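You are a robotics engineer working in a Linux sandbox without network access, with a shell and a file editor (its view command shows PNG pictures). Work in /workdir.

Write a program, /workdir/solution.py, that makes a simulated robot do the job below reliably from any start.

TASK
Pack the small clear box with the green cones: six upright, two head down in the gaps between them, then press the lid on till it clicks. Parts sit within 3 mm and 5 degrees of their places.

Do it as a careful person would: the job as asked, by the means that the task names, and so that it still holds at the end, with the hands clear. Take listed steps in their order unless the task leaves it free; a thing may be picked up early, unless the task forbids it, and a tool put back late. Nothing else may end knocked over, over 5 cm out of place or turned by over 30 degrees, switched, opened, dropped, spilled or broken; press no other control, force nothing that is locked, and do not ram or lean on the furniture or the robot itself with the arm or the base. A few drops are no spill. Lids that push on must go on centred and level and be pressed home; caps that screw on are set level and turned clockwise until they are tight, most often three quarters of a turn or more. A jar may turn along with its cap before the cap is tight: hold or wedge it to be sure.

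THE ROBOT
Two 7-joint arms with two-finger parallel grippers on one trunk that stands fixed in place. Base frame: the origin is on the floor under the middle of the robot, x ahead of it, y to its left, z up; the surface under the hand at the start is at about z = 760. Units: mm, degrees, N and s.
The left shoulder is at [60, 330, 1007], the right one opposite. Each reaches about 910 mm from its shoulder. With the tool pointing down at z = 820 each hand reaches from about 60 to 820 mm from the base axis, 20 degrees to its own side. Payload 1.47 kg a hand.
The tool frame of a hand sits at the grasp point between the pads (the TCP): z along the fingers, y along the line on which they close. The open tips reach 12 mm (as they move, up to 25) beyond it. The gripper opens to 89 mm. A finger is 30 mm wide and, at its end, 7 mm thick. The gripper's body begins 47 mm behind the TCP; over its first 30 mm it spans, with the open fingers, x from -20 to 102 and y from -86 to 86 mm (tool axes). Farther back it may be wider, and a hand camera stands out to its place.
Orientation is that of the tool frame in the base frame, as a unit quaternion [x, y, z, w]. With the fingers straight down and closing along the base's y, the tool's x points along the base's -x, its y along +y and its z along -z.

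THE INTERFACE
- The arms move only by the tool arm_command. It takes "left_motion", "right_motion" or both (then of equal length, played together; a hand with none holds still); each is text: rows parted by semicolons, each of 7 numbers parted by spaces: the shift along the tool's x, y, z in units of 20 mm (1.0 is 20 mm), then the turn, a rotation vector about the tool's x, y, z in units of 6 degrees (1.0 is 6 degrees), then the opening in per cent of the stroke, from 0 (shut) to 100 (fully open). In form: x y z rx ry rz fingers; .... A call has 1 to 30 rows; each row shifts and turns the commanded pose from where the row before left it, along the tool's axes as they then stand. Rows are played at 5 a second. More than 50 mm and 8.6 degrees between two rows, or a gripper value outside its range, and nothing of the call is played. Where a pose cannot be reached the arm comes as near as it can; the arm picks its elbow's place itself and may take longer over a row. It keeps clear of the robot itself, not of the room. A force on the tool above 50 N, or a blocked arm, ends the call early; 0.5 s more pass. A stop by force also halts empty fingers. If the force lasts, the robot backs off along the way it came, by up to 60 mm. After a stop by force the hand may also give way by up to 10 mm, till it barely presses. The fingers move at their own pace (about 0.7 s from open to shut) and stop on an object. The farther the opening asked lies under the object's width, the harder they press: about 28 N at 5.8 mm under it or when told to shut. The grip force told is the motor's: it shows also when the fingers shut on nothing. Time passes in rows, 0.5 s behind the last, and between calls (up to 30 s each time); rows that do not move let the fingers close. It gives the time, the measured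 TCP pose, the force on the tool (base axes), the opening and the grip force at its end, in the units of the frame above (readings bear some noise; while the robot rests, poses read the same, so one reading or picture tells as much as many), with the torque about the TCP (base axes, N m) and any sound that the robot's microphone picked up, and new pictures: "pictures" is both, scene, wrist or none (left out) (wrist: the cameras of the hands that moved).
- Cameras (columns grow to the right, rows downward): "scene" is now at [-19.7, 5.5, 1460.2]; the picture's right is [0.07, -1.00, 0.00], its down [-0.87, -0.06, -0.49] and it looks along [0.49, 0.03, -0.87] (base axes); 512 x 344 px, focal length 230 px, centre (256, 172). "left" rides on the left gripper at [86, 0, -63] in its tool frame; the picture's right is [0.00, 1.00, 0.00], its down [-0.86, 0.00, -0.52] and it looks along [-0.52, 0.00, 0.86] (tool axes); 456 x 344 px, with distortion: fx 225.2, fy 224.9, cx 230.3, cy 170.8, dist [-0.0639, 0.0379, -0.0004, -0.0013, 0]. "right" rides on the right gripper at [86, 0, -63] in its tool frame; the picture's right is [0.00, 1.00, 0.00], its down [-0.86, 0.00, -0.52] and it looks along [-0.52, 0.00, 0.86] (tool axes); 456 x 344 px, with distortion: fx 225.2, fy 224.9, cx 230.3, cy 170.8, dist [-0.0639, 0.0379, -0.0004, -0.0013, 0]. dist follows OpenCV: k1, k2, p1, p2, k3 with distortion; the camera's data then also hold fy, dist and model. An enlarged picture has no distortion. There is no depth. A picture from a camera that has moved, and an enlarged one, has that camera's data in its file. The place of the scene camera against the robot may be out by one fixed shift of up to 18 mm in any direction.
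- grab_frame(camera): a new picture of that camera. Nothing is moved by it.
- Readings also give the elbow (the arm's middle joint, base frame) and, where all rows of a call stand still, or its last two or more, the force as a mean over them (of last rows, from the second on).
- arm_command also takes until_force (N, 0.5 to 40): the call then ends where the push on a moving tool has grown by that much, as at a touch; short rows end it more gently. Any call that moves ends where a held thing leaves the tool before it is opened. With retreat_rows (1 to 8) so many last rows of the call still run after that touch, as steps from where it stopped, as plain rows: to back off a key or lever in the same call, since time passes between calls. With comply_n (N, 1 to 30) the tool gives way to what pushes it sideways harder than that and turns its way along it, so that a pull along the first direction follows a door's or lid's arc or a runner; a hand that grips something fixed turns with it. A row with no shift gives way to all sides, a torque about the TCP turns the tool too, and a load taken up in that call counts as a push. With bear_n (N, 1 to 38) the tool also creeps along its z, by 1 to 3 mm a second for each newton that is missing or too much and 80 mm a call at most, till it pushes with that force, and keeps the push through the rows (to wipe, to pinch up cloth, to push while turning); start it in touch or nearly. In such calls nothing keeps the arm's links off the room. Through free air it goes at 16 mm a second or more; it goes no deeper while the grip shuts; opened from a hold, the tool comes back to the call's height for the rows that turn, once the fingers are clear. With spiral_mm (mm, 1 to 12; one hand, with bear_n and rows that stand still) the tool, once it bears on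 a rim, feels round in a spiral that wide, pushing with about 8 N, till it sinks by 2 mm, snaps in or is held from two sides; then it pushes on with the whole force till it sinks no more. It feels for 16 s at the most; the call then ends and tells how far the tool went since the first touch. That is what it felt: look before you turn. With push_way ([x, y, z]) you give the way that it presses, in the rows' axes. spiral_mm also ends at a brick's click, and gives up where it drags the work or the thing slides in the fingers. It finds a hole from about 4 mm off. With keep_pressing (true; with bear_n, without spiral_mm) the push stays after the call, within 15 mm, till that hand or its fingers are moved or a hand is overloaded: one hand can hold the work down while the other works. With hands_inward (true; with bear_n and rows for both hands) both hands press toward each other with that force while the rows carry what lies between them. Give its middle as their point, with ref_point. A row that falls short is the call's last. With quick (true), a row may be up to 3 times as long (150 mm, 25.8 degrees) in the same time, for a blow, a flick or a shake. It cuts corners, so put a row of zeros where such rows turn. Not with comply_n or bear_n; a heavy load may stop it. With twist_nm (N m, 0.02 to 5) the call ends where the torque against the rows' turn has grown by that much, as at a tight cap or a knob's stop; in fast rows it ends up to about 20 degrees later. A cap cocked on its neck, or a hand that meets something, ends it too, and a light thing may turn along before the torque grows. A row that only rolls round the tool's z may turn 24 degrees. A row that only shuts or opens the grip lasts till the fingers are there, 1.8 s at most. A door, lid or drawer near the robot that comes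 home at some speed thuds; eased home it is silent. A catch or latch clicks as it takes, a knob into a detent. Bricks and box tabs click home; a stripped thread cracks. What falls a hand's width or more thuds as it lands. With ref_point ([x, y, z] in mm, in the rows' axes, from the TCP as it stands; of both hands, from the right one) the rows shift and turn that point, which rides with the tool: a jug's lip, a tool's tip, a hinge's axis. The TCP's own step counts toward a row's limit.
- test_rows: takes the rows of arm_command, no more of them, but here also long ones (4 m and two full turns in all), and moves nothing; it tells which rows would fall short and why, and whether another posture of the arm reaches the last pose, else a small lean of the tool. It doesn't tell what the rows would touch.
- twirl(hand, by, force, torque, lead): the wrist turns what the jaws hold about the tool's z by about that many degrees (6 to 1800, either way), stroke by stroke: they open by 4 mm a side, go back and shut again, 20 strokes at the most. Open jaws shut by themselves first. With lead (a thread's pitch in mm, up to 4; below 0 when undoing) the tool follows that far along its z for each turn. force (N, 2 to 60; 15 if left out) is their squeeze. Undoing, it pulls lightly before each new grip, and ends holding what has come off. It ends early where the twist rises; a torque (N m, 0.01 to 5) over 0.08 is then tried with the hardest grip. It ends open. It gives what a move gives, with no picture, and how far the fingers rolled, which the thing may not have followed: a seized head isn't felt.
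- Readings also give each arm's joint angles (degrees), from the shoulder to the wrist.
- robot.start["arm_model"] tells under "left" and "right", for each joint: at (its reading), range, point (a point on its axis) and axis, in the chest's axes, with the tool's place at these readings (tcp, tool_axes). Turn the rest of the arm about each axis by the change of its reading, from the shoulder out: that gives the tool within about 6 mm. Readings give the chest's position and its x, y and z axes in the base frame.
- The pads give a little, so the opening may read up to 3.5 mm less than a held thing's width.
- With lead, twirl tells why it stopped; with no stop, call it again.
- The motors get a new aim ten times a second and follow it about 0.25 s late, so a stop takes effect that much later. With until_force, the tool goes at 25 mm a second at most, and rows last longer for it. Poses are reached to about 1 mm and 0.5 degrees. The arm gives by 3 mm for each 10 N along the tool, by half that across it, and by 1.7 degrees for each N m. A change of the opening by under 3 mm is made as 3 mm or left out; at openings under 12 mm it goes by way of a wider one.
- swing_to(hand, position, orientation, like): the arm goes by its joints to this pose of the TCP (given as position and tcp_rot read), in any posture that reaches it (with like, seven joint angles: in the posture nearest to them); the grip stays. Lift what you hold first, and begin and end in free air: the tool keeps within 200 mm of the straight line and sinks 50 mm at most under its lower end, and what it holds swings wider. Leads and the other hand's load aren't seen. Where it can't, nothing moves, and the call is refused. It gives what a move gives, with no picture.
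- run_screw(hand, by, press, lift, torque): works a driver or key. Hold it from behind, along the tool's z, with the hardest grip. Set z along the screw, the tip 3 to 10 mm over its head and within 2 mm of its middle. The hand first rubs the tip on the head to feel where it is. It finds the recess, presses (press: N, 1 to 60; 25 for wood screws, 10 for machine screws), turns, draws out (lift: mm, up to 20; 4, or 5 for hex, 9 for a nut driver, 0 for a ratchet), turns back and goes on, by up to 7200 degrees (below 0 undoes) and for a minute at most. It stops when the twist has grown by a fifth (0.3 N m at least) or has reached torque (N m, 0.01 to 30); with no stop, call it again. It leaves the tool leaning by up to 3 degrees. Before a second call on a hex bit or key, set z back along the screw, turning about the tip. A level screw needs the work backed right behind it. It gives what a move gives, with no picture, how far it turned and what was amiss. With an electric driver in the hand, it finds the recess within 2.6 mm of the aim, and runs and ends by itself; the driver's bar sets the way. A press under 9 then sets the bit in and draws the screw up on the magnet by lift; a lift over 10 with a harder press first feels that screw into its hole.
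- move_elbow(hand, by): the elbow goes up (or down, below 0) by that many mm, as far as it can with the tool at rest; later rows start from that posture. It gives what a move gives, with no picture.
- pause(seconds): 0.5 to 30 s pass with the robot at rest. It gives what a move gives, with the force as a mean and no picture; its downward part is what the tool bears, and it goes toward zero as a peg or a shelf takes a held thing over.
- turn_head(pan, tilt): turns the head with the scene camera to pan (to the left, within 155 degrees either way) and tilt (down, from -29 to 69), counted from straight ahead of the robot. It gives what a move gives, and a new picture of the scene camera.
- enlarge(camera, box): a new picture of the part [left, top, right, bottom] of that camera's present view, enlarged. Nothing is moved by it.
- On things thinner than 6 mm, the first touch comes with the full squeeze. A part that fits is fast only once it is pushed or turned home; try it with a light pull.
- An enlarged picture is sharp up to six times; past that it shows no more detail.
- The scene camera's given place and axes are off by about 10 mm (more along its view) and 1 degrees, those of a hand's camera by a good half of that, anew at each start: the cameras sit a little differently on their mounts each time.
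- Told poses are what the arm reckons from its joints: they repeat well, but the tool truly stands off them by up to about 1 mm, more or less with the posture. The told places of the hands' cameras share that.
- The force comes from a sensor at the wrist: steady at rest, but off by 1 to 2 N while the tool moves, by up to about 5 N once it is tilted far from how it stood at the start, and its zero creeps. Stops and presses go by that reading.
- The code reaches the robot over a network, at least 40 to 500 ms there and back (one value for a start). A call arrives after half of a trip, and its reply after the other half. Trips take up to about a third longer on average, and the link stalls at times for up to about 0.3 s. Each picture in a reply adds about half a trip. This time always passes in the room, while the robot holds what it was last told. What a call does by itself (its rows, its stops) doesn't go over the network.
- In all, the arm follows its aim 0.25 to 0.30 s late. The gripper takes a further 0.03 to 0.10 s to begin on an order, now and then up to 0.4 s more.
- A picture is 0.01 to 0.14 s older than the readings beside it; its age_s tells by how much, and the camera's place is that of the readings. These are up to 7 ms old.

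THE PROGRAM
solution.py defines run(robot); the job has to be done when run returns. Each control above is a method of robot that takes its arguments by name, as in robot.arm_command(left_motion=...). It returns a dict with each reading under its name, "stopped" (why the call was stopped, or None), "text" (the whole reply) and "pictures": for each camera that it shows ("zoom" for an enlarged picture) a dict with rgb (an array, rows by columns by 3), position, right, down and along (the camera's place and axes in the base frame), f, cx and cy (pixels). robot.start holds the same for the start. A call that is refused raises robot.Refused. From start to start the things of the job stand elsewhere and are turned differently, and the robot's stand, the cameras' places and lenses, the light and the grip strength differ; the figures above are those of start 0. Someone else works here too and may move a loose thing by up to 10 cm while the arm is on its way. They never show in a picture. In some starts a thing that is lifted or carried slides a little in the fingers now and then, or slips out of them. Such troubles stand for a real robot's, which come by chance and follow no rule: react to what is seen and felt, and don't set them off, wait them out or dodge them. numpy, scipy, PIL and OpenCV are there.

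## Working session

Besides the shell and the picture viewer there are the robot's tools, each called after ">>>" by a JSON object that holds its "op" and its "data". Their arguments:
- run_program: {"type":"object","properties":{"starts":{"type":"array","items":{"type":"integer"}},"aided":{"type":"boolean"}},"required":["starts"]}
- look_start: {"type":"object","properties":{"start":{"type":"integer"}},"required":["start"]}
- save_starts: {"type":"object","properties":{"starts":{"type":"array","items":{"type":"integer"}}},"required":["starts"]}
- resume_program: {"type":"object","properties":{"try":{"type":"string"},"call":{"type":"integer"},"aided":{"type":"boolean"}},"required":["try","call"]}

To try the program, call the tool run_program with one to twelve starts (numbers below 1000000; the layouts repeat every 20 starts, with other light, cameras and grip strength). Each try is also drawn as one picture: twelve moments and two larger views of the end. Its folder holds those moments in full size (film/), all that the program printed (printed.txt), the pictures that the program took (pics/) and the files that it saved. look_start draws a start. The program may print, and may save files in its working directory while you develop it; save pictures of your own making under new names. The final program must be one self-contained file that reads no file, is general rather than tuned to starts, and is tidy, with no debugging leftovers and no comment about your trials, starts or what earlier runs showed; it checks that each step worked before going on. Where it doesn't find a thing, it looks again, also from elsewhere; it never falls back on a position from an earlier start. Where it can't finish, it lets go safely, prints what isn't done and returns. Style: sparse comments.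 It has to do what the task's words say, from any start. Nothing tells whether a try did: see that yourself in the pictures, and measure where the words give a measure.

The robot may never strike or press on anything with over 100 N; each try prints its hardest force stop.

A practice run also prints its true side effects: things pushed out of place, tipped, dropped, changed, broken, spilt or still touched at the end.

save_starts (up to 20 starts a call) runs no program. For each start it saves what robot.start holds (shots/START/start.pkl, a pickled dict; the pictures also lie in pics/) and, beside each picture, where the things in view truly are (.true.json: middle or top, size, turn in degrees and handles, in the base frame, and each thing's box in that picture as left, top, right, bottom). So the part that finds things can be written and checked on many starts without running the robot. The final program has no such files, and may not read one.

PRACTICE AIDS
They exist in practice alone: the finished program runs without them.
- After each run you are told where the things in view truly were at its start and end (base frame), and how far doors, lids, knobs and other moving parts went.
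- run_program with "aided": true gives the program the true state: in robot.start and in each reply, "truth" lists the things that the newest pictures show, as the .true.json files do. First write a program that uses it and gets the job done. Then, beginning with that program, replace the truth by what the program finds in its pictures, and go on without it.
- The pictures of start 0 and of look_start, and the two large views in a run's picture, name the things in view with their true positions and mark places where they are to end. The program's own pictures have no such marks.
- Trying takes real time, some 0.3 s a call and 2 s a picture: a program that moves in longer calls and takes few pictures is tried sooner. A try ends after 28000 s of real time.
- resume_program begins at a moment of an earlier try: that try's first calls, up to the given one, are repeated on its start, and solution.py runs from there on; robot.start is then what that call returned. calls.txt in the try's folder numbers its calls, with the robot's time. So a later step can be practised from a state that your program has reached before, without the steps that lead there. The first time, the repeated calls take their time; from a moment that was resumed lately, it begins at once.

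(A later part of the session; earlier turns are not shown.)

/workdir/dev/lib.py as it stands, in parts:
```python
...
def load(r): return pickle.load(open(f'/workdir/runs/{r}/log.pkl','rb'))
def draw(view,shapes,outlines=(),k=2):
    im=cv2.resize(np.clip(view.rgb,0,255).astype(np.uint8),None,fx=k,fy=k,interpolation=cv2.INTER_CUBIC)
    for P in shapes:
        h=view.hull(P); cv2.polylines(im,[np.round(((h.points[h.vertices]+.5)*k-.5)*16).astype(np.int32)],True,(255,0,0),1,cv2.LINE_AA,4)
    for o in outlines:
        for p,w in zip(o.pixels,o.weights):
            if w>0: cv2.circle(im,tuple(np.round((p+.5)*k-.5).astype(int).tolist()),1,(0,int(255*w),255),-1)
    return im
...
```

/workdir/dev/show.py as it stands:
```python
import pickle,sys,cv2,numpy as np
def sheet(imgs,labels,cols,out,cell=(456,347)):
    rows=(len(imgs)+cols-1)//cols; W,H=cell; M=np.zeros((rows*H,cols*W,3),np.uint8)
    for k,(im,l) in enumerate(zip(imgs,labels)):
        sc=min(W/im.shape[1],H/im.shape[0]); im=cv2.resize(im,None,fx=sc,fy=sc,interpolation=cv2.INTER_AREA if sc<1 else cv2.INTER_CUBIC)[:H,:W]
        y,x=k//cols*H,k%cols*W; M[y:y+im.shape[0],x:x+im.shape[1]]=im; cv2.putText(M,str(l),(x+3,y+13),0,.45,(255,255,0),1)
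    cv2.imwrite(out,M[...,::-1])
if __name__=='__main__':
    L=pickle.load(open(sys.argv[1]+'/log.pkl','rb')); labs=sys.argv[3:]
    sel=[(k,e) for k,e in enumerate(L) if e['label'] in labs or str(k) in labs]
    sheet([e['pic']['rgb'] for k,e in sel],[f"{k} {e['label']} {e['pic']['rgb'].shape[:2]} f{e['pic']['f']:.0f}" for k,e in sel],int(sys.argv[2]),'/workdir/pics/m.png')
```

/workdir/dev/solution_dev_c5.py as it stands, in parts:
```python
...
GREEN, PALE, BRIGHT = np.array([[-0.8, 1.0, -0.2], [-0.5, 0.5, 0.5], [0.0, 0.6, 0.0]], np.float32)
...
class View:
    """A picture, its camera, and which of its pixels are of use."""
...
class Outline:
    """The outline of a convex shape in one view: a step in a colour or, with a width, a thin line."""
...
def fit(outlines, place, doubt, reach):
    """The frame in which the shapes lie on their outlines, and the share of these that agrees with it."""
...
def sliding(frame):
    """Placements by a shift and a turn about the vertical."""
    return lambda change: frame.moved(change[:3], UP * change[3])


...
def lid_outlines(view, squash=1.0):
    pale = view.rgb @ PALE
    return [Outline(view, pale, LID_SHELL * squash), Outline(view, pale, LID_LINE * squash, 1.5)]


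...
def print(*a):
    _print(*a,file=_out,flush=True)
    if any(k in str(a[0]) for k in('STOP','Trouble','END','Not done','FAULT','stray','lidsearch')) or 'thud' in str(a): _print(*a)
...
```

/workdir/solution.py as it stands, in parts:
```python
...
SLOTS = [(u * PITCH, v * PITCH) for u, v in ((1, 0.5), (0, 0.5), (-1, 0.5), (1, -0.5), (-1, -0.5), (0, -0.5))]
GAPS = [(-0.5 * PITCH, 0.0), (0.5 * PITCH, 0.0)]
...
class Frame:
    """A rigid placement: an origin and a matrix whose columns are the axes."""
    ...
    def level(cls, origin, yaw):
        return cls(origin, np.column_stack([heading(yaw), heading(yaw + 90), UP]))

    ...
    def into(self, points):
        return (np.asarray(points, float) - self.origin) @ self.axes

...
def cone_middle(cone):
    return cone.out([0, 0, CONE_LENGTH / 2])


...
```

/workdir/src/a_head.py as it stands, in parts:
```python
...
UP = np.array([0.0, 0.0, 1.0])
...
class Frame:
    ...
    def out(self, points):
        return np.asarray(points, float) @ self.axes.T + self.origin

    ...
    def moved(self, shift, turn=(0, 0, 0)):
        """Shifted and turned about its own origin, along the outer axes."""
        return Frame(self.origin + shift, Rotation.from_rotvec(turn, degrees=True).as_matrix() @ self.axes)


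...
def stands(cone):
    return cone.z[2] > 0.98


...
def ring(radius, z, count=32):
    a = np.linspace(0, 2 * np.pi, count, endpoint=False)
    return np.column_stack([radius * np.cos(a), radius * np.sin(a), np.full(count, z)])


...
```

>>> {"op": "run_program", "data": {"starts": [200,201,202,203,204,205,206,207,208,209]}}

```text
start 200: the program ran to its end; ended at 480 s after 327 calls; force stops 0; side effects: none; picture: runs/031_start200/film.png
truly, at the start (base frame, mm): green incense cone middle [338.0, 59.0, 780.0], turned 80.0 degrees; green incense cone middle [283.0, 211.0, 780.0], turned 132.0 degrees; green incense cone middle [353.0, 136.0, 780.0], turned -178.0 degrees; green incense cone middle [279.0, 84.0, 780.0], turned 171.0 degrees; green incense cone middle [310.0, 148.0, 780.0], turned -135.0 degrees; green incense cone middle [358.0, 200.0, 780.0], turned -91.0 degrees; green incense cone middle [312.0, -63.0, 767.0], turned 105.0 degrees; green incense cone middle [366.0, -66.0, 767.0], turned 85.0 degrees; raised clear lid middle [443.0, -81.0, 770.0], turned -88.0 degrees; packing leaflet middle [582.0, 86.0, 893.0], turned -83.0 degrees; small clear box middle [419.0, 66.0, 783.0], turned -83.0 degrees
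truly, at the end (base frame, mm): green incense cone middle [434.0, 44.0, 790.0], turned 80.0 degrees; green incense cone middle [406.0, 87.0, 790.0], turned 132.0 degrees; green incense cone middle [432.0, 67.0, 790.0], turned -173.0 degrees; green incense cone middle [417.0, 77.0, 790.0], turned -173.0 degrees; green incense cone middle [428.0, 90.0, 790.0], turned -134.0 degrees; green incense cone middle [411.0, 42.0, 790.0], turned -107.0 degrees; green incense cone middle [423.0, 54.0, 790.0], turned 51.0 degrees; green incense cone middle [408.0, 63.0, 790.0], turned -177.0 degrees; raised clear lid middle [419.0, 66.0, 803.0], turned -83.0 degrees; small clear box middle [419.0, 66.0, 783.0], turned -83.0 degrees
Trouble: the held thing left the fingers
Trouble: the held thing left the fingers
The box is packed and its lid has clicked shut.

start 201: the program ran to its end; ended at 339 s after 236 calls; force stops 0; side effects: none; picture: runs/031_start201/film.png
truly, at the start (base frame, mm): green incense cone middle [426.0, 41.0, 780.0], turned 175.0 degrees; green incense cone middle [391.0, 71.0, 780.0], turned 163.0 degrees; green incense cone middle [443.0, -25.0, 780.0], turned -171.0 degrees; green incense cone middle [393.0, -15.0, 780.0], turned -113.0 degrees; green incense cone middle [501.0, 138.0, 780.0], turned -86.0 degrees; green incense cone middle [473.0, 17.0, 780.0], turned -45.0 degrees; green incense cone middle [602.0, -100.0, 767.0], turned 154.0 degrees; green incense cone middle [639.0, -61.0, 767.0], turned 134.0 degrees; raised clear lid middle [706.0, 1.0, 770.0], turned -28.0 degrees; packing leaflet middle [668.0, 211.0, 893.0], turned -36.0 degrees; small clear box middle [574.0, 65.0, 783.0], turned -34.0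 degrees
truly, at the end (base frame, mm): green incense cone middle [561.0, 87.0, 790.0], turned 176.0 degrees; green incense cone middle [548.0, 69.0, 790.0], turned 163.0 degrees; green incense cone middle [587.0, 44.0, 790.0], turned -96.0 degrees; green incense cone middle [567.0, 57.0, 790.0], turned -113.0 degrees; green incense cone middle [598.0, 62.0, 790.0], turned -86.0 degrees; green incense cone middle [579.0, 75.0, 790.0], turned 30.0 degrees; green incense cone middle [584.0, 59.0, 790.0], turned 86.0 degrees; green incense cone middle [562.0, 72.0, 790.0], turned 11.0 degrees; raised clear lid middle [574.0, 66.0, 803.0], turned -34.0 degrees
The box is packed and its lid has clicked shut.

start 202: the program ran to its end; ended at 329 s after 240 calls; force stops 0; side effects: none; picture: runs/031_start202/film.png
truly, at the start (base frame, mm): green incense cone middle [265.0, 161.0, 780.0], turned 70.0 degrees; green incense cone middle [255.0, 204.0, 780.0], turned 150.0 degrees; green incense cone middle [310.0, 108.0, 780.0], turned 180.0 degrees; green incense cone middle [291.0, 242.0, 780.0], turned -164.0 degrees; green incense cone middle [337.0, 200.0, 780.0], turned -111.0 degrees; green incense cone middle [409.0, 207.0, 780.0], turned -66.0 degrees; green incense cone middle [316.0, -45.0, 767.0], turned 107.0 degrees; green incense cone middle [370.0, -47.0, 767.0], turned 87.0 degrees; raised clear lid middle [457.0, -95.0, 770.0], turned -67.0 degrees; packing leaflet middle [581.0, 112.0, 893.0], turned -81.0 degrees; small clear box middle [419.0, 87.0, 783.0], turned -81.0 degrees
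truly, at the end (base frame, mm): green incense cone middle [412.0, 61.0, 790.0], turned 70.0 degrees; green incense cone middle [408.0, 86.0, 790.0], turned 151.0 degrees; green incense cone middle [433.0, 66.0, 790.0], turned 175.0 degrees; green incense cone middle [404.0, 107.0, 790.0], turned -165.0 degrees; green incense cone middle [427.0, 110.0, 790.0], turned -111.0 degrees; green incense cone middle [430.0, 88.0, 790.0], turned -6.0 degrees; green incense cone middle [420.0, 75.0, 790.0], turned 54.0 degrees; green incense cone middle [418.0, 99.0, 790.0], turned 55.0 degrees; raised clear lid middle [419.0, 87.0, 803.0], turned -81.0 degrees; small clear box middle [419.0, 87.0, 783.0], turned -81.0 degrees; packing leaflet middle [581.0, 112.0, 893.0], turned -81.0 degrees
Trouble: a cone was not seen where it was expected
The box is packed and its lid has clicked shut.

start 203: the program ran to its end; ended at 334 s after 224 calls; force stops 0; side effects: none; picture: runs/031_start203/film.png
truly, at the start (base frame, mm): green incense cone middle [244.0, 132.0, 780.0], turned 123.0 degrees; green incense cone middle [251.0, 207.0, 780.0], turned 133.0 degrees; green incense cone middle [304.0, 76.0, 780.0], turned 137.0 degrees; green incense cone middle [300.0, 140.0, 780.0], turned -142.0 degrees; green incense cone middle [430.0, 144.0, 780.0], turned -102.0 degrees; green incense cone middle [369.0, 206.0, 780.0], turned -99.0 degrees; green incense cone middle [297.0, -86.0, 767.0], turned 103.0 degrees; green incense cone middle [351.0, -91.0, 767.0], turned 83.0 degrees; raised clear lid middle [429.0, -130.0, 770.0], turned -59.0 degrees; packing leaflet middle [573.0, 51.0, 893.0], turned -85.0 degrees; small clear box middle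 [410.0, 38.0, 783.0], turned -85.0 degrees; short incense cone middle [720.0, -337.0, 817.0], turned 110.0 degrees; short incense cone middle [762.0, -318.0, 824.0], turned 65.0 degrees; short incense cone middle [758.0, -333.0, 811.0], turned 114.0 degrees; short incense cone middle [785.0, -311.0, 807.0], turned 63.0 degrees; short incense cone middle [791.0, -309.0, 824.0], turned 127.0 degrees
truly, at the end (base frame, mm): green incense cone middle [396.0, 60.0, 790.0], turned 108.0 degrees; green incense cone middle [398.0, 38.0, 790.0], turned 132.0 degrees; green incense cone middle [421.0, 39.0, 790.0], turned 137.0 degrees; green incense cone middle [419.0, 62.0, 790.0], turned -143.0 degrees; green incense cone middle [422.0, 18.0, 790.0], turned -116.0 degrees; green incense cone middle [400.0, 15.0, 790.0], turned -97.0 degrees; green incense cone middle [410.0, 27.0, 790.0], turned 49.0 degrees; green incense cone middle [407.0, 51.0, 790.0], turned 49.0 degrees; raised clear lid middle [409.0, 39.0, 803.0], turned -85.0 degrees
The box is packed and its lid has clicked shut.

start 204: the program ran to its end; ended at 345 s after 239 calls; force stops 0; side effects: none; picture: runs/031_start204/film.png
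truly, at the start (base frame, mm): green incense cone middle [379.0, 37.0, 780.0], turned 86.0 degrees; green incense cone middle [411.0, 97.0, 780.0], turned 126.0 degrees; green incense cone middle [472.0, 20.0, 780.0], turned 157.0 degrees; green incense cone middle [460.0, 117.0, 780.0], turned -165.0 degrees; green incense cone middle [562.0, 135.0, 780.0], turned -137.0 degrees; green incense cone middle [463.0, 201.0, 780.0], turned -95.0 degrees; green incense cone middle [446.0, -94.0, 767.0], turned 108.0 degrees; green incense cone middle [500.0, -94.0, 767.0], turned 88.0 degrees; raised clear lid middle [570.0, -105.0, 770.0], turned -79.0 degrees; small clear box middle [547.0, 40.0, 783.0], turned -80.0 degrees; packing leaflet middle [708.0, 68.0, 893.0], turned -80.0 degrees
truly, at the end (base frame, mm): green incense cone middle [531.0, 61.0, 790.0], turned 86.0 degrees; green incense cone middle [540.0, 17.0, 790.0], turned 78.0 degrees; green incense cone middle [561.0, 20.0, 790.0], turned 163.0 degrees; green incense cone middle [554.0, 63.0, 790.0], turned -165.0 degrees; green incense cone middle [558.0, 43.0, 790.0], turned -122.0 degrees; green incense cone middle [536.0, 38.0, 790.0], turned -109.0 degrees; green incense cone middle [549.0, 30.0, 790.0], turned 54.0 degrees; green incense cone middle [545.0, 51.0, 790.0], turned 55.0 degrees; raised clear lid middle [546.0, 41.0, 803.0], turned -80.0 degrees
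Trouble: a cone was not seen where it was expected
The box is packed and its lid has clicked shut.

start 205: the program ran to its end; ended at 339 s after 242 calls; force stops 0; side effects: none; picture: runs/031_start205/film.png
truly, at the start (base frame, mm): green incense cone middle [479.0, 158.0, 780.0], turned 49.0 degrees; green incense cone middle [480.0, 228.0, 780.0], turned 149.0 degrees; green incense cone middle [467.0, 116.0, 780.0], turned 171.0 degrees; green incense cone middle [568.0, 203.0, 780.0], turned 164.0 degrees; green incense cone middle [453.0, 59.0, 780.0], turned -158.0 degrees; green incense cone middle [610.0, 192.0, 780.0], turned -132.0 degrees; green incense cone middle [432.0, -56.0, 767.0], turned 86.0 degrees; green incense cone middle [482.0, -77.0, 767.0], turned 66.0 degrees; raised clear lid middle [544.0, -139.0, 770.0], turned -90.0 degrees; small clear box middle [576.0, 30.0, 783.0], turned -102.0 degrees; packing leaflet middle [748.0, -5.0, 893.0], turned -103.0 degrees
truly, at the end (base frame, mm): green incense cone middle [591.0, 50.0, 790.0], turned 49.0 degrees; green incense cone middle [564.0, 33.0, 790.0], turned 128.0 degrees; green incense cone middle [586.0, 27.0, 790.0], turned -128.0 degrees; green incense cone middle [569.0, 55.0, 790.0], turned 164.0 degrees; green incense cone middle [581.0, 6.0, 790.0], turned -158.0 degrees; green incense cone middle [560.0, 10.0, 790.0], turned -102.0 degrees; green incense cone middle [573.0, 19.0, 790.0], turned 31.0 degrees; green incense cone middle [576.0, 42.0, 790.0], turned 33.0 degrees; raised clear lid middle [575.0, 31.0, 803.0], turned -102.0 degrees
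Trouble: a cone was not seen where it was expected
The box is packed and its lid has clicked shut.

start 206: the program ran to its end; ended at 343 s after 243 calls; force stops 0; side effects: none; picture: runs/031_start206/film.png
truly, at the start (base frame, mm): green incense cone middle [562.0, 42.0, 780.0], turned 110.0 degrees; green incense cone middle [582.0, 172.0, 780.0], turned 100.0 degrees; green incense cone middle [586.0, 86.0, 780.0], turned 151.0 degrees; green incense cone middle [537.0, 134.0, 780.0], turned -167.0 degrees; green incense cone middle [689.0, 115.0, 780.0], turned -116.0 degrees; green incense cone middle [669.0, 184.0, 780.0], turned -85.0 degrees; green incense cone middle [526.0, -76.0, 767.0], turned 87.0 degrees; green incense cone middle [576.0, -96.0, 767.0], turned 67.0 degrees; raised clear lid middle [659.0, -133.0, 770.0], turned -94.0 degrees; small clear box middle [667.0, 14.0, 783.0], turned -101.0 degrees
truly, at the end (base frame, mm): green incense cone middle [677.0, 11.0, 790.0], turned 111.0 degrees; green incense cone middle [655.0, 16.0, 790.0], turned 101.0 degrees; green incense cone middle [683.0, 33.0, 790.0], turned 136.0 degrees; green incense cone middle [661.0, 39.0, 790.0], turned -167.0 degrees; green incense cone middle [673.0, -10.0, 790.0], turned -131.0 degrees; green incense cone middle [652.0, -7.0, 790.0], turned 5.0 degrees; green incense cone middle [663.0, 2.0, 790.0], turned 33.0 degrees; green incense cone middle [670.0, 25.0, 790.0], turned 32.0 degrees; raised clear lid middle [667.0, 14.0, 803.0], turned -101.0 degrees
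Trouble: a cone was not seen where it was expected
The box is packed and its lid has clicked shut.

start 207: the program ran to its end; ended at 334 s after 223 calls; force stops 0; side effects: none; picture: runs/031_start207/film.png
truly, at the start (base frame, mm): green incense cone middle [343.0, 18.0, 780.0], turned 95.0 degrees; green incense cone middle [325.0, 67.0, 780.0], turned 120.0 degrees; green incense cone middle [308.0, 134.0, 780.0], turned 172.0 degrees; green incense cone middle [373.0, 126.0, 780.0], turned -145.0 degrees; green incense cone middle [424.0, 107.0, 780.0], turned -129.0 degrees; green incense cone middle [455.0, 161.0, 780.0], turned -68.0 degrees; green incense cone middle [293.0, -99.0, 767.0], turned 97.0 degrees; green incense cone middle [346.0, -109.0, 767.0], turned 77.0 degrees; raised clear lid middle [427.0, -131.0, 770.0], turned -99.0 degrees; packing leaflet middle [580.0, 12.0, 893.0], turned -91.0 degrees; small clear box middle [417.0, 14.0, 783.0], turned -91.0 degrees; short incense cone middle [667.0, -432.0, 832.0], turned 96.0 degrees; short incense cone middle [679.0, -430.0, 821.0], turned 168.0 degrees; short incense cone middle [706.0, -437.0, 815.0], turned -123.0 degrees
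truly, at the end (base frame, mm): green incense cone middle [428.0, -8.0, 790.0], turned 94.0 degrees; green incense cone middle [428.0, 37.0, 790.0], turned 120.0 degrees; green incense cone middle [406.0, 15.0, 790.0], turned 173.0 degrees; green incense cone middle [405.0, -9.0, 790.0], turned -64.0 degrees; green incense cone middle [427.0, 14.0, 790.0], turned -54.0 degrees; green incense cone middle [406.0, 38.0, 790.0], turned -24.0 degrees; green incense cone middle [416.0, 2.0, 790.0], turned 44.0 degrees; green incense cone middle [415.0, 26.0, 790.0], turned 45.0 degrees; raised clear lid middle [416.0, 15.0, 803.0], turned -91.0 degrees
The box is packed and its lid has clicked shut.

start 208: the program ran to its end; ended at 367 s after 226 calls; force stops 0; side effects: none; picture: runs/031_start208/film.png
truly, at the start (base frame, mm): green incense cone middle [534.0, -14.0, 780.0], turned 134.0 degrees; green incense cone middle [540.0, 105.0, 780.0], turned 163.0 degrees; green incense cone middle [567.0, 57.0, 780.0], turned 175.0 degrees; green incense cone middle [537.0, 159.0, 780.0], turned -159.0 degrees; green incense cone middle [585.0, 108.0, 780.0], turned -96.0 degrees; green incense cone middle [637.0, 128.0, 780.0], turned -70.0 degrees; green incense cone middle [584.0, -127.0, 767.0], turned 113.0 degrees; green incense cone middle [637.0, -122.0, 767.0], turned 93.0 degrees; raised clear lid middle [715.0, -96.0, 770.0], turned -63.0 degrees; small clear box middle [672.0, 15.0, 783.0], turned -75.0 degrees
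truly, at the end (base frame, mm): green incense cone middle [667.0, -9.0, 790.0], turned 134.0 degrees; green incense cone middle [657.0, 36.0, 790.0], turned 118.0 degrees; green incense cone middle [689.0, -4.0, 790.0], turned -178.0 degrees; green incense cone middle [662.0, 13.0, 790.0], turned -143.0 degrees; green incense cone middle [678.0, 40.0, 790.0], turned -96.0 degrees; green incense cone middle [684.0, 18.0, 790.0], turned -40.0 degrees; green incense cone middle [676.0, 5.0, 790.0], turned 46.0 degrees; green incense cone middle [670.0, 27.0, 790.0], turned 61.0 degrees; raised clear lid middle [672.0, 16.0, 803.0], turned -75.0 degrees
The box is packed and its lid has clicked shut.

start 209: the program ran to its end; ended at 303 s after 222 calls; force stops 0; side effects: none; picture: runs/031_start209/film.png
truly, at the start (base frame, mm): green incense cone middle [251.0, 121.0, 780.0], turned 91.0 degrees; green incense cone middle [313.0, 104.0, 780.0], turned 137.0 degrees; green incense cone middle [309.0, 150.0, 780.0], turned -155.0 degrees; green incense cone middle [333.0, 208.0, 780.0], turned -140.0 degrees; green incense cone middle [320.0, 49.0, 780.0], turned -126.0 degrees; green incense cone middle [390.0, 222.0, 780.0], turned -90.0 degrees; green incense cone middle [324.0, -59.0, 767.0], turned 110.0 degrees; green incense cone middle [378.0, -57.0, 767.0], turned 90.0 degrees; raised clear lid middle [468.0, -37.0, 770.0], turned -80.0 degrees; packing leaflet middle [602.0, 120.0, 893.0], turned -77.0 degrees; small clear box middle [419.0, 79.0, 783.0], turned -78.0 degrees; short incense cone middle [777.0, -237.0, 804.0], turned 107.0 degrees; short incense cone middle [775.0, -254.0, 817.0], turned 117.0 degrees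; short incense cone middle [778.0, -269.0, 814.0], turned 103.0 degrees; short incense cone middle [815.0, -230.0, 824.0], turned 73.0 degrees; short incense cone middle [798.0, -274.0, 819.0], turned 99.0 degrees
truly, at the end (base frame, mm): green incense cone middle [409.0, 77.0, 790.0], turned 92.0 degrees; green incense cone middle [432.0, 81.0, 790.0], turned 137.0 degrees; green incense cone middle [427.0, 103.0, 790.0], turned -155.0 degrees; green incense cone middle [404.0, 98.0, 790.0], turned -140.0 degrees; green incense cone middle [434.0, 59.0, 790.0], turned -126.0 degrees; green incense cone middle [413.0, 54.0, 790.0], turned -165.0 degrees; green incense cone middle [422.0, 67.0, 790.0], turned 146.0 degrees; green incense cone middle [417.0, 89.0, 790.0], turned 58.0 degrees; raised clear lid middle [419.0, 79.0, 803.0], turned -78.0 degrees; small clear box middle [419.0, 79.0, 783.0], turned -78.0 degrees; packing leaflet middle [602.0, 120.0, 893.0], turned -77.0 degrees
The box is packed and its lid has clicked shut.
```

```bash
cd /workdir && cat > dev/judge.py <<'P'
import sys,numpy as np
nom=np.array([(u*23,v*11.5) for u in(-1,0,1) for v in(1,-1)]+[(-11.5,0),(11.5,0)])
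for line in sys.stdin:
    v=[float(x) for x in line.replace(',',' ').split()]
    if not v: continue
    P=np.array(v[1:17]).reshape(8,2); c=np.array(v[17:19]); a=np.radians(v[19]); R=np.array([[np.cos(a),-np.sin(a)],[np.sin(a),np.cos(a)]])
    Q=(P-c)@R; D=np.linalg.norm(Q[:,None]-nom,axis=2); print(int(v[0]),np.round(D.min(0),1),'max %.1f'%D.min(0).max(),'mean',np.round(Q.mean(0),1))
P
python dev/judge.py <<'E'
200 434 44 406 87 432 67 417 77 428 90 411 42 423 54 408 63 419 66 -83
201 561 87 548 69 587 44 567 57 598 62 579 75 584 59 562 72 574 66 -34
202 412 61 408 86 433 66 404 107 427 110 430 88 420 75 418 99 419 87 -81
203 396 60 398 38 421 39 419 62 422 18 400 15 410 27 407 51 409 39 -85
204 531 61 540 17 561 20 554 63 558 43 536 38 549 30 545 51 546 41 -80
205 591 50 564 33 586 27 569 55 581 6 560 10 573 19 576 42 575 31 -102
206 677 11 655 16 683 33 661 39 673 -10 652 -7 663 2 670 25 667 14 -101
207 428 -8 428 37 406 15 405 -9 427 14 406 38 416 2 415 26 416 15 -91
208 667 -9 657 36 689 -4 662 13 678 40 684 18 676 5 670 27 672 16 -75
209 409 77 432 81 427 103 404 98 434 59 413 54 422 67 417 89 419 79 -78
E
ls runs/031_start200 runs/031_start200/pics | head -20
```

```text
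200 [0.5 1.3 1.6 1.7 1.  0.7 0.7 2.7] max 2.7 mean [0.6 0.8]
201 [1.4 0.6 1.5 0.8 1.6 0.5 2.5 0.7] max 2.5 mean [-0.4 -0.7]
202 [1.5 0.9 0.9 0.9 1.  1.7 1.  1. ] max 1.7 mean [ 0.5 -0.1]
203 [1.1 1.  1.1 0.5 1.  0.5 1.1 0.5] max 1.1 mean [0.3 0.1]
204 [2.7 0.7 0.7 1.7 0.5 1.5 1.7 1.1] max 2.7 mean [0.7 0.6]
205 [1.1 1.  1.6 0.5 0.5 1.4 1.4 0.8] max 1.6 mean [0.7 0.2]
206 [1.4 0.9 1.5 0.7 1.2 0.9 0.9 1.9] max 1.9 mean [ 0.4 -0.2]
207 [0.8 1.1 0.9 1.5 0.9 1.5 1.3 1.5] max 1.5 mean [0.6 0.4]
208 [1.5 2.2 1.3 1.1 0.8 0.2 1.  1. ] max 2.2 mean [0.5 0.8]
209 [1.8 1.5 1.8 1.3 1.  0.5 1.3 1. ] max 1.8 mean [0.6 0.6]
runs/031_start200:
calls.txt
film
film.png
pics
printed.txt
solution.py

runs/031_start200/pics:
000_left.json
000_left.png
000_right.json
000_right.png
000_scene.json
000_scene.png
006_scene.json
006_scene.png
007_zoom.json
007_zoom.png
008_zoom.json
```

View /workdir/runs/031_start200/film.png

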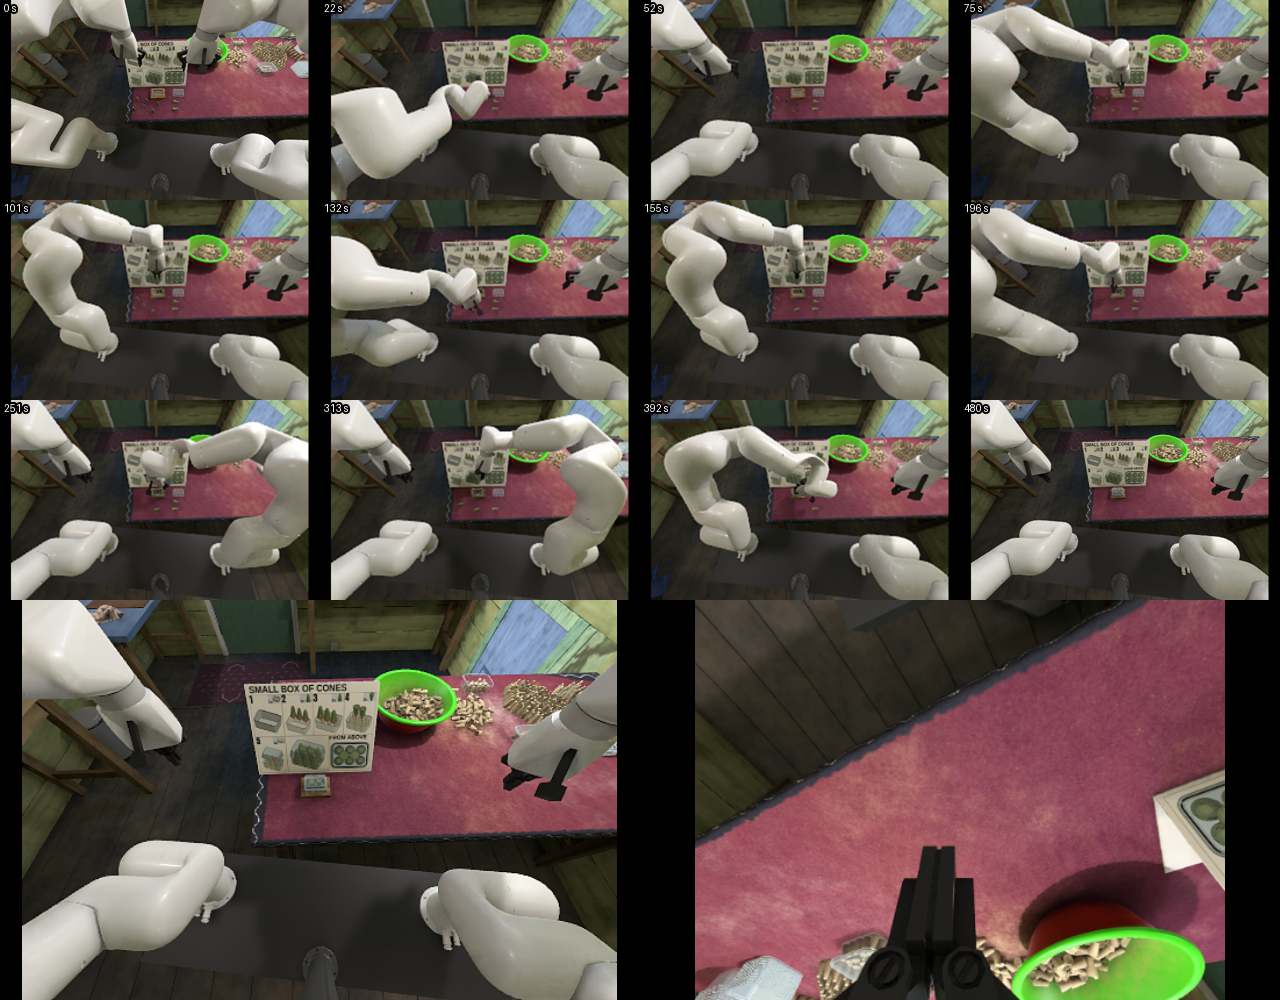

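```bash
cd /workdir && cp solution.py dev/solution_v31.py && cat > dev/t71.py <<'P'
import sys,re; sys.path.insert(0,'/workdir/dev')
from lib import *
np.set_printoptions(precision=2,floatmode='fixed',sign=' ')
A=[];B=[];C=[];E=[];Y=[]
for d in sorted(sum([glob.glob('/workdir/runs/'+g) for g in sys.argv[1:]],[])):
    run=os.path.basename(d)
    if not os.path.exists(d+'/log.pkl'): continue
    L=load(run)
    def at(n): 
        ks=[k for k,e in enumerate(L[:-1]) if e['label']=='inspect' and len(L[k+1]['packed'])==n]
        return ks[-1] if ks else None
    k6,k8=at(6),at(8)
    if k6 is None or k8 is None: continue
    def mine(k,pl):
        box=Frame(*L[k+1]['box']); return np.array([box.into(cone_middle(Frame(*L[k+1]['packed'][p])))[:2]-p for p in pl])
    tr=L[k8]['truth']; b=[t for t in tr if 'box' in t['name']]
    if not b: continue
    box=Frame.level([*b[0]['centre'][:2],760],Frame(*L[k8+1]['box']).yaw); P=box.into([t['centre'] for t in tr if 'green' in t['name']])[:,:2]
    T=np.array([P[np.argmin(np.linalg.norm(P-p,axis=1))]-p for p in SLOTS+GAPS])
    A.append(mine(k6,SLOTS)); B.append(mine(k8,SLOTS+GAPS)); C.append(T); Y.append(box.yaw)
    H=Frame.level([0,0,0],L[k8]['pose'][3]-box.yaw); E.append(H.into([*(T-B[-1]).mean(0),0])[:2])
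    print(run,'yaw %4.0f'%box.yaw,'mine6',A[-1].mean(0),'truth-mine',(T-B[-1]).mean(0),'in hand',E[-1],'max6 %.1f max8 %.1f truth %.1f'%(np.linalg.norm(A[-1],axis=1).max(),np.linalg.norm(B[-1][:6],axis=1).max(),np.linalg.norm(T[:6],axis=1).max()),'tilt %.0f'%L[k8]['pose'][4])
A,B,C,E=map(np.array,(A,B,C,E))
for n,X in (('mine6',A),('mine8',B),('truth',C),('push',B[:,:6]-A),('t-m',C-B)):
    print(n,'mean',X.mean(0).ravel(),'\n     sd ',X.std(0).ravel())
print(E.mean(0),E.std(0))
P
cd dev && python t71.py '02[57]*' '022*' '026_start1[01][03]'
```

```text
022_start17 yaw  -94 mine6 [ 0.46  0.56] truth-mine [-0.21  0.09] in hand [ 0.18  0.13] max6 1.6 max8 1.5 truth 2.1 tilt -15
022_start18 yaw  -89 mine6 [ 0.47  0.70] truth-mine [ 0.01  0.19] in hand [ 0.19 -0.01] max6 1.7 max8 1.6 truth 1.6 tilt -15
022_start19 yaw  -75 mine6 [ 0.10 -0.04] truth-mine [ 0.45  0.13] in hand [-0.32 -0.34] max6 1.6 max8 1.6 truth 2.2 tilt -15
022_start23 yaw  -85 mine6 [-0.07 -0.22] truth-mine [-0.22 -0.12] in hand [-0.25  0.01] max6 1.4 max8 1.2 truth 1.2 tilt -15
025_start100 yaw  -83 mine6 [ 0.72  0.01] truth-mine [ 0.44 -0.52] in hand [-0.68 -0.12] max6 1.6 max8 1.7 truth 2.8 tilt -15
025_start101 yaw  -34 mine6 [-0.19  0.33] truth-mine [-0.06  0.60] in hand [ 0.60  0.06] max6 1.1 max8 1.1 truth 1.6 tilt -15
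025_start102 yaw  -81 mine6 [-0.10  0.80] truth-mine [-0.54  0.67] in hand [ 0.80 -0.31] max6 2.0 max8 1.6 truth 2.3 tilt -15
025_start103 yaw  -86 mine6 [ 0.19 -0.07] truth-mine [-0.34 -0.41] in hand [ 0.09  0.53] max6 1.5 max8 1.5 truth 1.1 tilt -15
025_start106 yaw -101 mine6 [ 0.11 -0.30] truth-mine [-0.64  0.18] in hand [ 0.64 -0.18] max6 1.3 max8 1.5 truth 1.6 tilt -15
025_start18 yaw  -89 mine6 [ 0.47  0.50] truth-mine [-0.79 -0.15] in hand [ 0.60  0.52] max6 1.6 max8 1.4 truth 1.4 tilt -15
026_start103 yaw  -86 mine6 [ 0.53 -0.05] truth-mine [-0.32 -0.21] in hand [-0.02  0.38] max6 1.6 max8 1.9 truth 2.1 tilt -15
026_start110 yaw  -78 mine6 [-0.02  0.10] truth-mine [-0.08  0.21] in hand [ 0.21  0.09] max6 1.0 max8 1.0 truth 1.5 tilt -15
026_start113 yaw  -86 mine6 [ 0.21  0.29] truth-mine [-0.14  0.22] in hand [ 0.23 -0.12] max6 1.8 max8 1.6 truth 1.6 tilt -15
027_start114 yaw  -54 mine6 [ 0.22 -0.15] truth-mine [-0.04 -0.62] in hand [ 0.35  0.52] max6 1.3 max8 1.2 truth 1.4 tilt -15
027_start115 yaw  -34 mine6 [ 0.10  0.14] truth-mine [-0.24  0.24] in hand [ 0.33 -0.08] max6 0.8 max8 0.8 truth 1.4 tilt -15
027_start116 yaw  -91 mine6 [ 0.38 -0.07] truth-mine [ 0.08 -0.17] in hand [-0.16  0.11] max6 1.4 max8 1.3 truth 2.0 tilt -15
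027_start117 yaw  -93 mine6 [ 0.59  0.06] truth-mine [ 0.13  0.49] in hand [ 0.13 -0.49] max6 1.7 max8 1.7 truth 1.8 tilt -15
027_start118 yaw  -89 mine6 [ 0.84 -0.07] truth-mine [ 0.17 -0.17] in hand [-0.23 -0.07] max6 1.4 max8 1.2 truth 1.6 tilt -15
027_start119 yaw  -76 mine6 [ 0.27  0.20] truth-mine [-0.40  0.30] in hand [ 0.46  0.20] max6 1.9 max8 2.0 truth 1.7 tilt -15
027_start124 yaw  -80 mine6 [-0.19  0.08] truth-mine [-0.23 -0.51] in hand [ 0.33 -0.45] max6 1.1 max8 1.2 truth 1.7 tilt -15
027_start125 yaw -102 mine6 [ 0.48  0.49] truth-mine [ 0.02  0.07] in hand [ 0.02 -0.08] max6 1.3 max8 1.6 truth 1.5 tilt -15
027_start127 yaw  -91 mine6 [ 0.12  0.28] truth-mine [-0.52 -0.51] in hand [-0.18  0.71] max6 1.4 max8 1.5 truth 2.0 tilt -15
027_start128 yaw  -75 mine6 [ 0.51  0.11] truth-mine [-0.11 -0.28] in hand [-0.04  0.30] max6 1.7 max8 1.8 truth 1.9 tilt -15
027_start131 yaw  -58 mine6 [ 0.16  0.11] truth-mine [ 0.24 -0.76] in hand [-0.78  0.16] max6 1.6 max8 1.6 truth 2.0 tilt -15
027_start132 yaw  -76 mine6 [ 0.42  0.51] truth-mine [-0.08 -0.32] in hand [-0.09  0.32] max6 1.4 max8 1.4 truth 1.7 tilt -15
mine6 mean [ 0.09 -0.02  0.61  0.13  0.51 -0.13  0.22  0.56 -0.02  0.37  0.22  0.13] 
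     sd  [ 0.44  0.75  0.72  0.48  0.42  0.54  0.58  0.57  0.80  0.49  0.40  0.81]
mine8 mean [ 0.06 -0.09  0.63 -0.00  0.53 -0.14  0.33  0.42  0.04  0.22  0.38 -0.01 -0.13  0.01  0.26 -0.51] 
     sd  [ 0.47  0.70  0.64  0.51  0.42  0.52  0.56  0.65  0.77  0.57  0.46  0.77  0.99  0.81  0.90  0.85]
truth mean [-0.29 -0.16  0.53 -0.09  0.69 -0.29 -0.14  0.47  0.02  0.23  0.14  0.02 -0.20 -0.12  0.25 -0.59] 
     sd  [ 0.65  0.98  0.79  0.61  0.61  0.73  0.74  0.73  0.86  0.67  0.56  0.75  1.00  0.95  1.12  0.84]
push mean [-0.03 -0.07  0.03 -0.14  0.02 -0.00  0.11 -0.15  0.06 -0.15  0.16 -0.14] 
     sd  [ 0.21  0.19  0.18  0.21  0.32  0.27  0.28  0.38  0.37  0.37  0.42  0.44]
t-m mean [-0.35 -0.07 -0.10 -0.08  0.16 -0.15 -0.46  0.05 -0.02  0.01 -0.24  0.03 -0.07 -0.13 -0.01 -0.08] 
     sd  [ 0.40  0.55  0.42  0.42  0.48  0.52  0.37  0.46  0.38  0.51  0.44  0.49  0.39  0.44  0.44  0.54]
[ 0.10  0.07] [ 0.38  0.31]
```

```bash
cd /workdir && cat > dev/t72.py <<'P'
import sys,re; sys.path.insert(0,'/workdir/dev')
from lib import *
np.set_printoptions(precision=1,floatmode='fixed',sign=' ')
def through(view,guess):
    upright=stands(guess)
    o=[Outline(view,2*(view.rgb@BRIGHT)+1.5*(view.rgb@GREEN),ring(3.9,39.3) if upright else ring(10.1,0.7))]
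    fits=[fit(o,sliding(guess.moved(s)),[1.5,1.5,.1,1],1.8) for s in np.vstack([ring(1.4,0,5),[[0,0,0]]])]
    return max(fits,key=lambda f:f[1])
def one(d):
    run=os.path.basename(d)
    if not os.path.exists(d+'/log.pkl'): return
    L=load(run); ks=[k for k,e in enumerate(L[:-1]) if e['label']=='inspect' and len(L[k+1]['packed'])==8]
    if not ks: return
    k=ks[-1]; n=L[k+1]; box=Frame(*n['box']); cones=[Frame(*n['packed'][p]) for p in SLOTS+GAPS]; out=[run]; last=None; ims=[]
    for j in [k]+[j for j in range(k+1,len(L)) if L[j]['label']=='check_seat']:
        v=View(L[j]['pic'],L[j]['err']); f=[through(v,c) for c in cones]; cones=[c for c,_ in f]
        P=np.array([box.into(cone_middle(c))[:2] for c in cones]); ag=np.array([a for _,a in f])
        if j==k: ref=box
        else: ref,_=fit(lid_outlines(v),sliding(box.moved(UP*33.5)),[2,2,1.5,3],3.)
        r=box.into(ref.origin)[:2]
        ims.append(draw(v,[c.out(ring(3.9,39.3) if stands(c) else ring(10.1,.7)) for c in cones]))
        if last is not None: out+=['| lid',r-last[1],'ups',np.median((P-last[0])[:6],0),'hd',(P-last[0])[6:].ravel()]
        last=P,r
    Q=np.array([ref.into(cone_middle(c))[:2] for c in cones])
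    out+=['final',np.linalg.norm(Q-(SLOTS+GAPS),axis=1)[6:]]
    return ' '.join(map(str,out)),ims
if __name__=='__main__':
    with Pool(2) as p: R=[r for r in p.map(one,sorted(sum([glob.glob('/workdir/runs/'+g) for g in sys.argv[1:]],[]))) if r]
    for r in R: print(r[0])
    ims=R[0][1][:3]+R[1][1][:3]; sheet(ims,range(len(ims)),3,'/workdir/pics/m.png')
P
cd dev && python t72.py '02[57]*'
```

```text
025_start100 | lid [ 0.7  0.0] ups [ 0.5  0.3] hd [ 0.5  0.2  0.7  0.2] | lid [-0.2 -0.5] ups [-0.1 -0.6] hd [-0.1 -0.6 -0.1 -0.6] final [ 1.5  1.1]
025_start101 | lid [-1.0 -0.5] ups [-0.5 -0.4] hd [-0.9 -0.3 -1.2 -0.1] | lid [ 0.1 -0.3] ups [ 0.1 -0.3] hd [ 0.1 -0.3  0.1 -0.2] final [ 1.7  1.2]
025_start102 | lid [-0.6  0.3] ups [-0.4  0.2] hd [-0.9  0.6 -0.9  0.5] | lid [-0.3 -0.1] ups [-0.2 -0.1] hd [-0.2 -0.1 -0.2 -0.0] final [ 1.3  0.4]
025_start103 | lid [-0.1 -1.1] ups [ 0.2 -0.9] hd [ 0.7 -2.5  0.7 -2.7] | lid [-0.3  0.5] ups [-0.4  0.2] hd [-0.4  0.1 -0.4  0.1] final [ 2.1  2.2]
025_start106 | lid [ 0.1 -0.5] ups [ 0.3 -0.1] hd [-0.1 -0.8  0.7 -0.8] | lid [-0.1  0.2] ups [-0.3  0.0] hd [-0.3  0.1 -0.3  0.1] final [ 1.5  0.9]
025_start18 | lid [-0.0  0.3] ups [ 0.1 -0.1] hd [ 0.1 -0.2  0.2 -0.1] | lid [-0.7 -0.6] ups [-0.9 -0.5] hd [-0.9 -0.4 -0.9 -0.5] final [ 0.8  1.2]
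027_start114 | lid [-0.2 -0.3] ups [-0.2 -0.1] hd [-0.3 -0.4 -0.2 -0.3] | lid [ 0.5 -0.3] ups [ 0.4 -0.2] hd [ 0.5 -0.2  0.5 -0.2] final [ 0.7  1.2]
027_start115 | lid [ 0.1  0.6] ups [ 0.2  1.4] hd [-0.9  2.0 -1.0  3.6] | lid [-0.9 -0.6] ups [-0.9 -0.2] hd [-0.9 -0.3 -0.9 -0.3] final [ 3.4  2.6]
027_start116 | lid [ 0.7 -0.1] ups [ 0.3 -0.2] hd [ 1.3 -0.2  1.6 -0.2] | lid [-0.5 -0.4] ups [-0.4 -0.6] hd [-0.3 -0.7 -0.3 -0.6] final [ 0.7  0.3]
027_start117 | lid [ 0.5  0.1] ups [ 0.2 -0.0] hd [ 0.2 -0.0  0.2 -0.0] | lid [-0.8 -0.8] ups [-0.5 -0.8] hd [-0.5 -0.8 -0.5 -0.9] final [ 1.1  1.8]
027_start118 | lid [ 0.8 -0.1] ups [ 0.7  0.0] hd [ 0.6  0.4  1.0 -0.1] | lid [-0.3 -0.1] ups [-0.1 -0.1] hd [-0.1 -0.0 -0.1  0.0] final [ 1.2  1.9]
027_start119 | lid [ 0.1 -0.1] ups [-0.2  0.1] hd [-0.2  0.0 -0.1 -0.0] | lid [-0.5 -1.1] ups [-0.3 -1.3] hd [-0.3 -1.2 -0.3 -1.2] final [ 0.4  1.4]
027_start124 | lid [-0.3  0.4] ups [-0.5 -0.0] hd [-0.4  0.1 -0.5  0.1] | lid [ 0.4 -0.8] ups [ 0.6 -0.7] hd [ 0.6 -0.7  0.6 -0.7] final [ 1.8  1.8]
027_start125 | lid [ 0.8 -0.7] ups [ 0.7 -0.6] hd [ 2.3 -2.1  0.1  0.2] | lid [-0.1 -0.4] ups [-0.0 -0.6] hd [ 0.0 -0.6  0.1 -0.5] final [ 1.7  0.6]
027_start127 | lid [ 0.5 -0.1] ups [ 0.3 -0.1] hd [ 0.2 -0.1  0.2 -0.1] | lid [-0.9 -0.5] ups [-0.7 -0.7] hd [-0.7 -0.7 -0.7 -0.7] final [ 0.8  0.2]
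027_start128 | lid [ 0.2 -0.1] ups [ 0.2  0.0] hd [ 0.1  0.0  0.2 -0.0] | lid [-1.3 -0.5] ups [-1.4 -0.7] hd [-1.4 -0.7 -1.4 -0.7] final [ 1.0  1.4]
027_start131 | lid [ 0.3  0.0] ups [ 0.3 -0.2] hd [ 0.2 -0.1  0.2 -0.2] | lid [-1.3 -1.3] ups [-1.2 -1.4] hd [-1.2 -1.3 -1.2 -1.3] final [ 2.0  0.8]
027_start132 | lid [-0.6  0.6] ups [-0.1  0.2] hd [-0.8  0.5 -0.9  0.3] | lid [ 0.0 -0.2] ups [-0.1 -0.3] hd [-0.1 -0.3 -0.1 -0.3] final [ 0.6  1.3]
```

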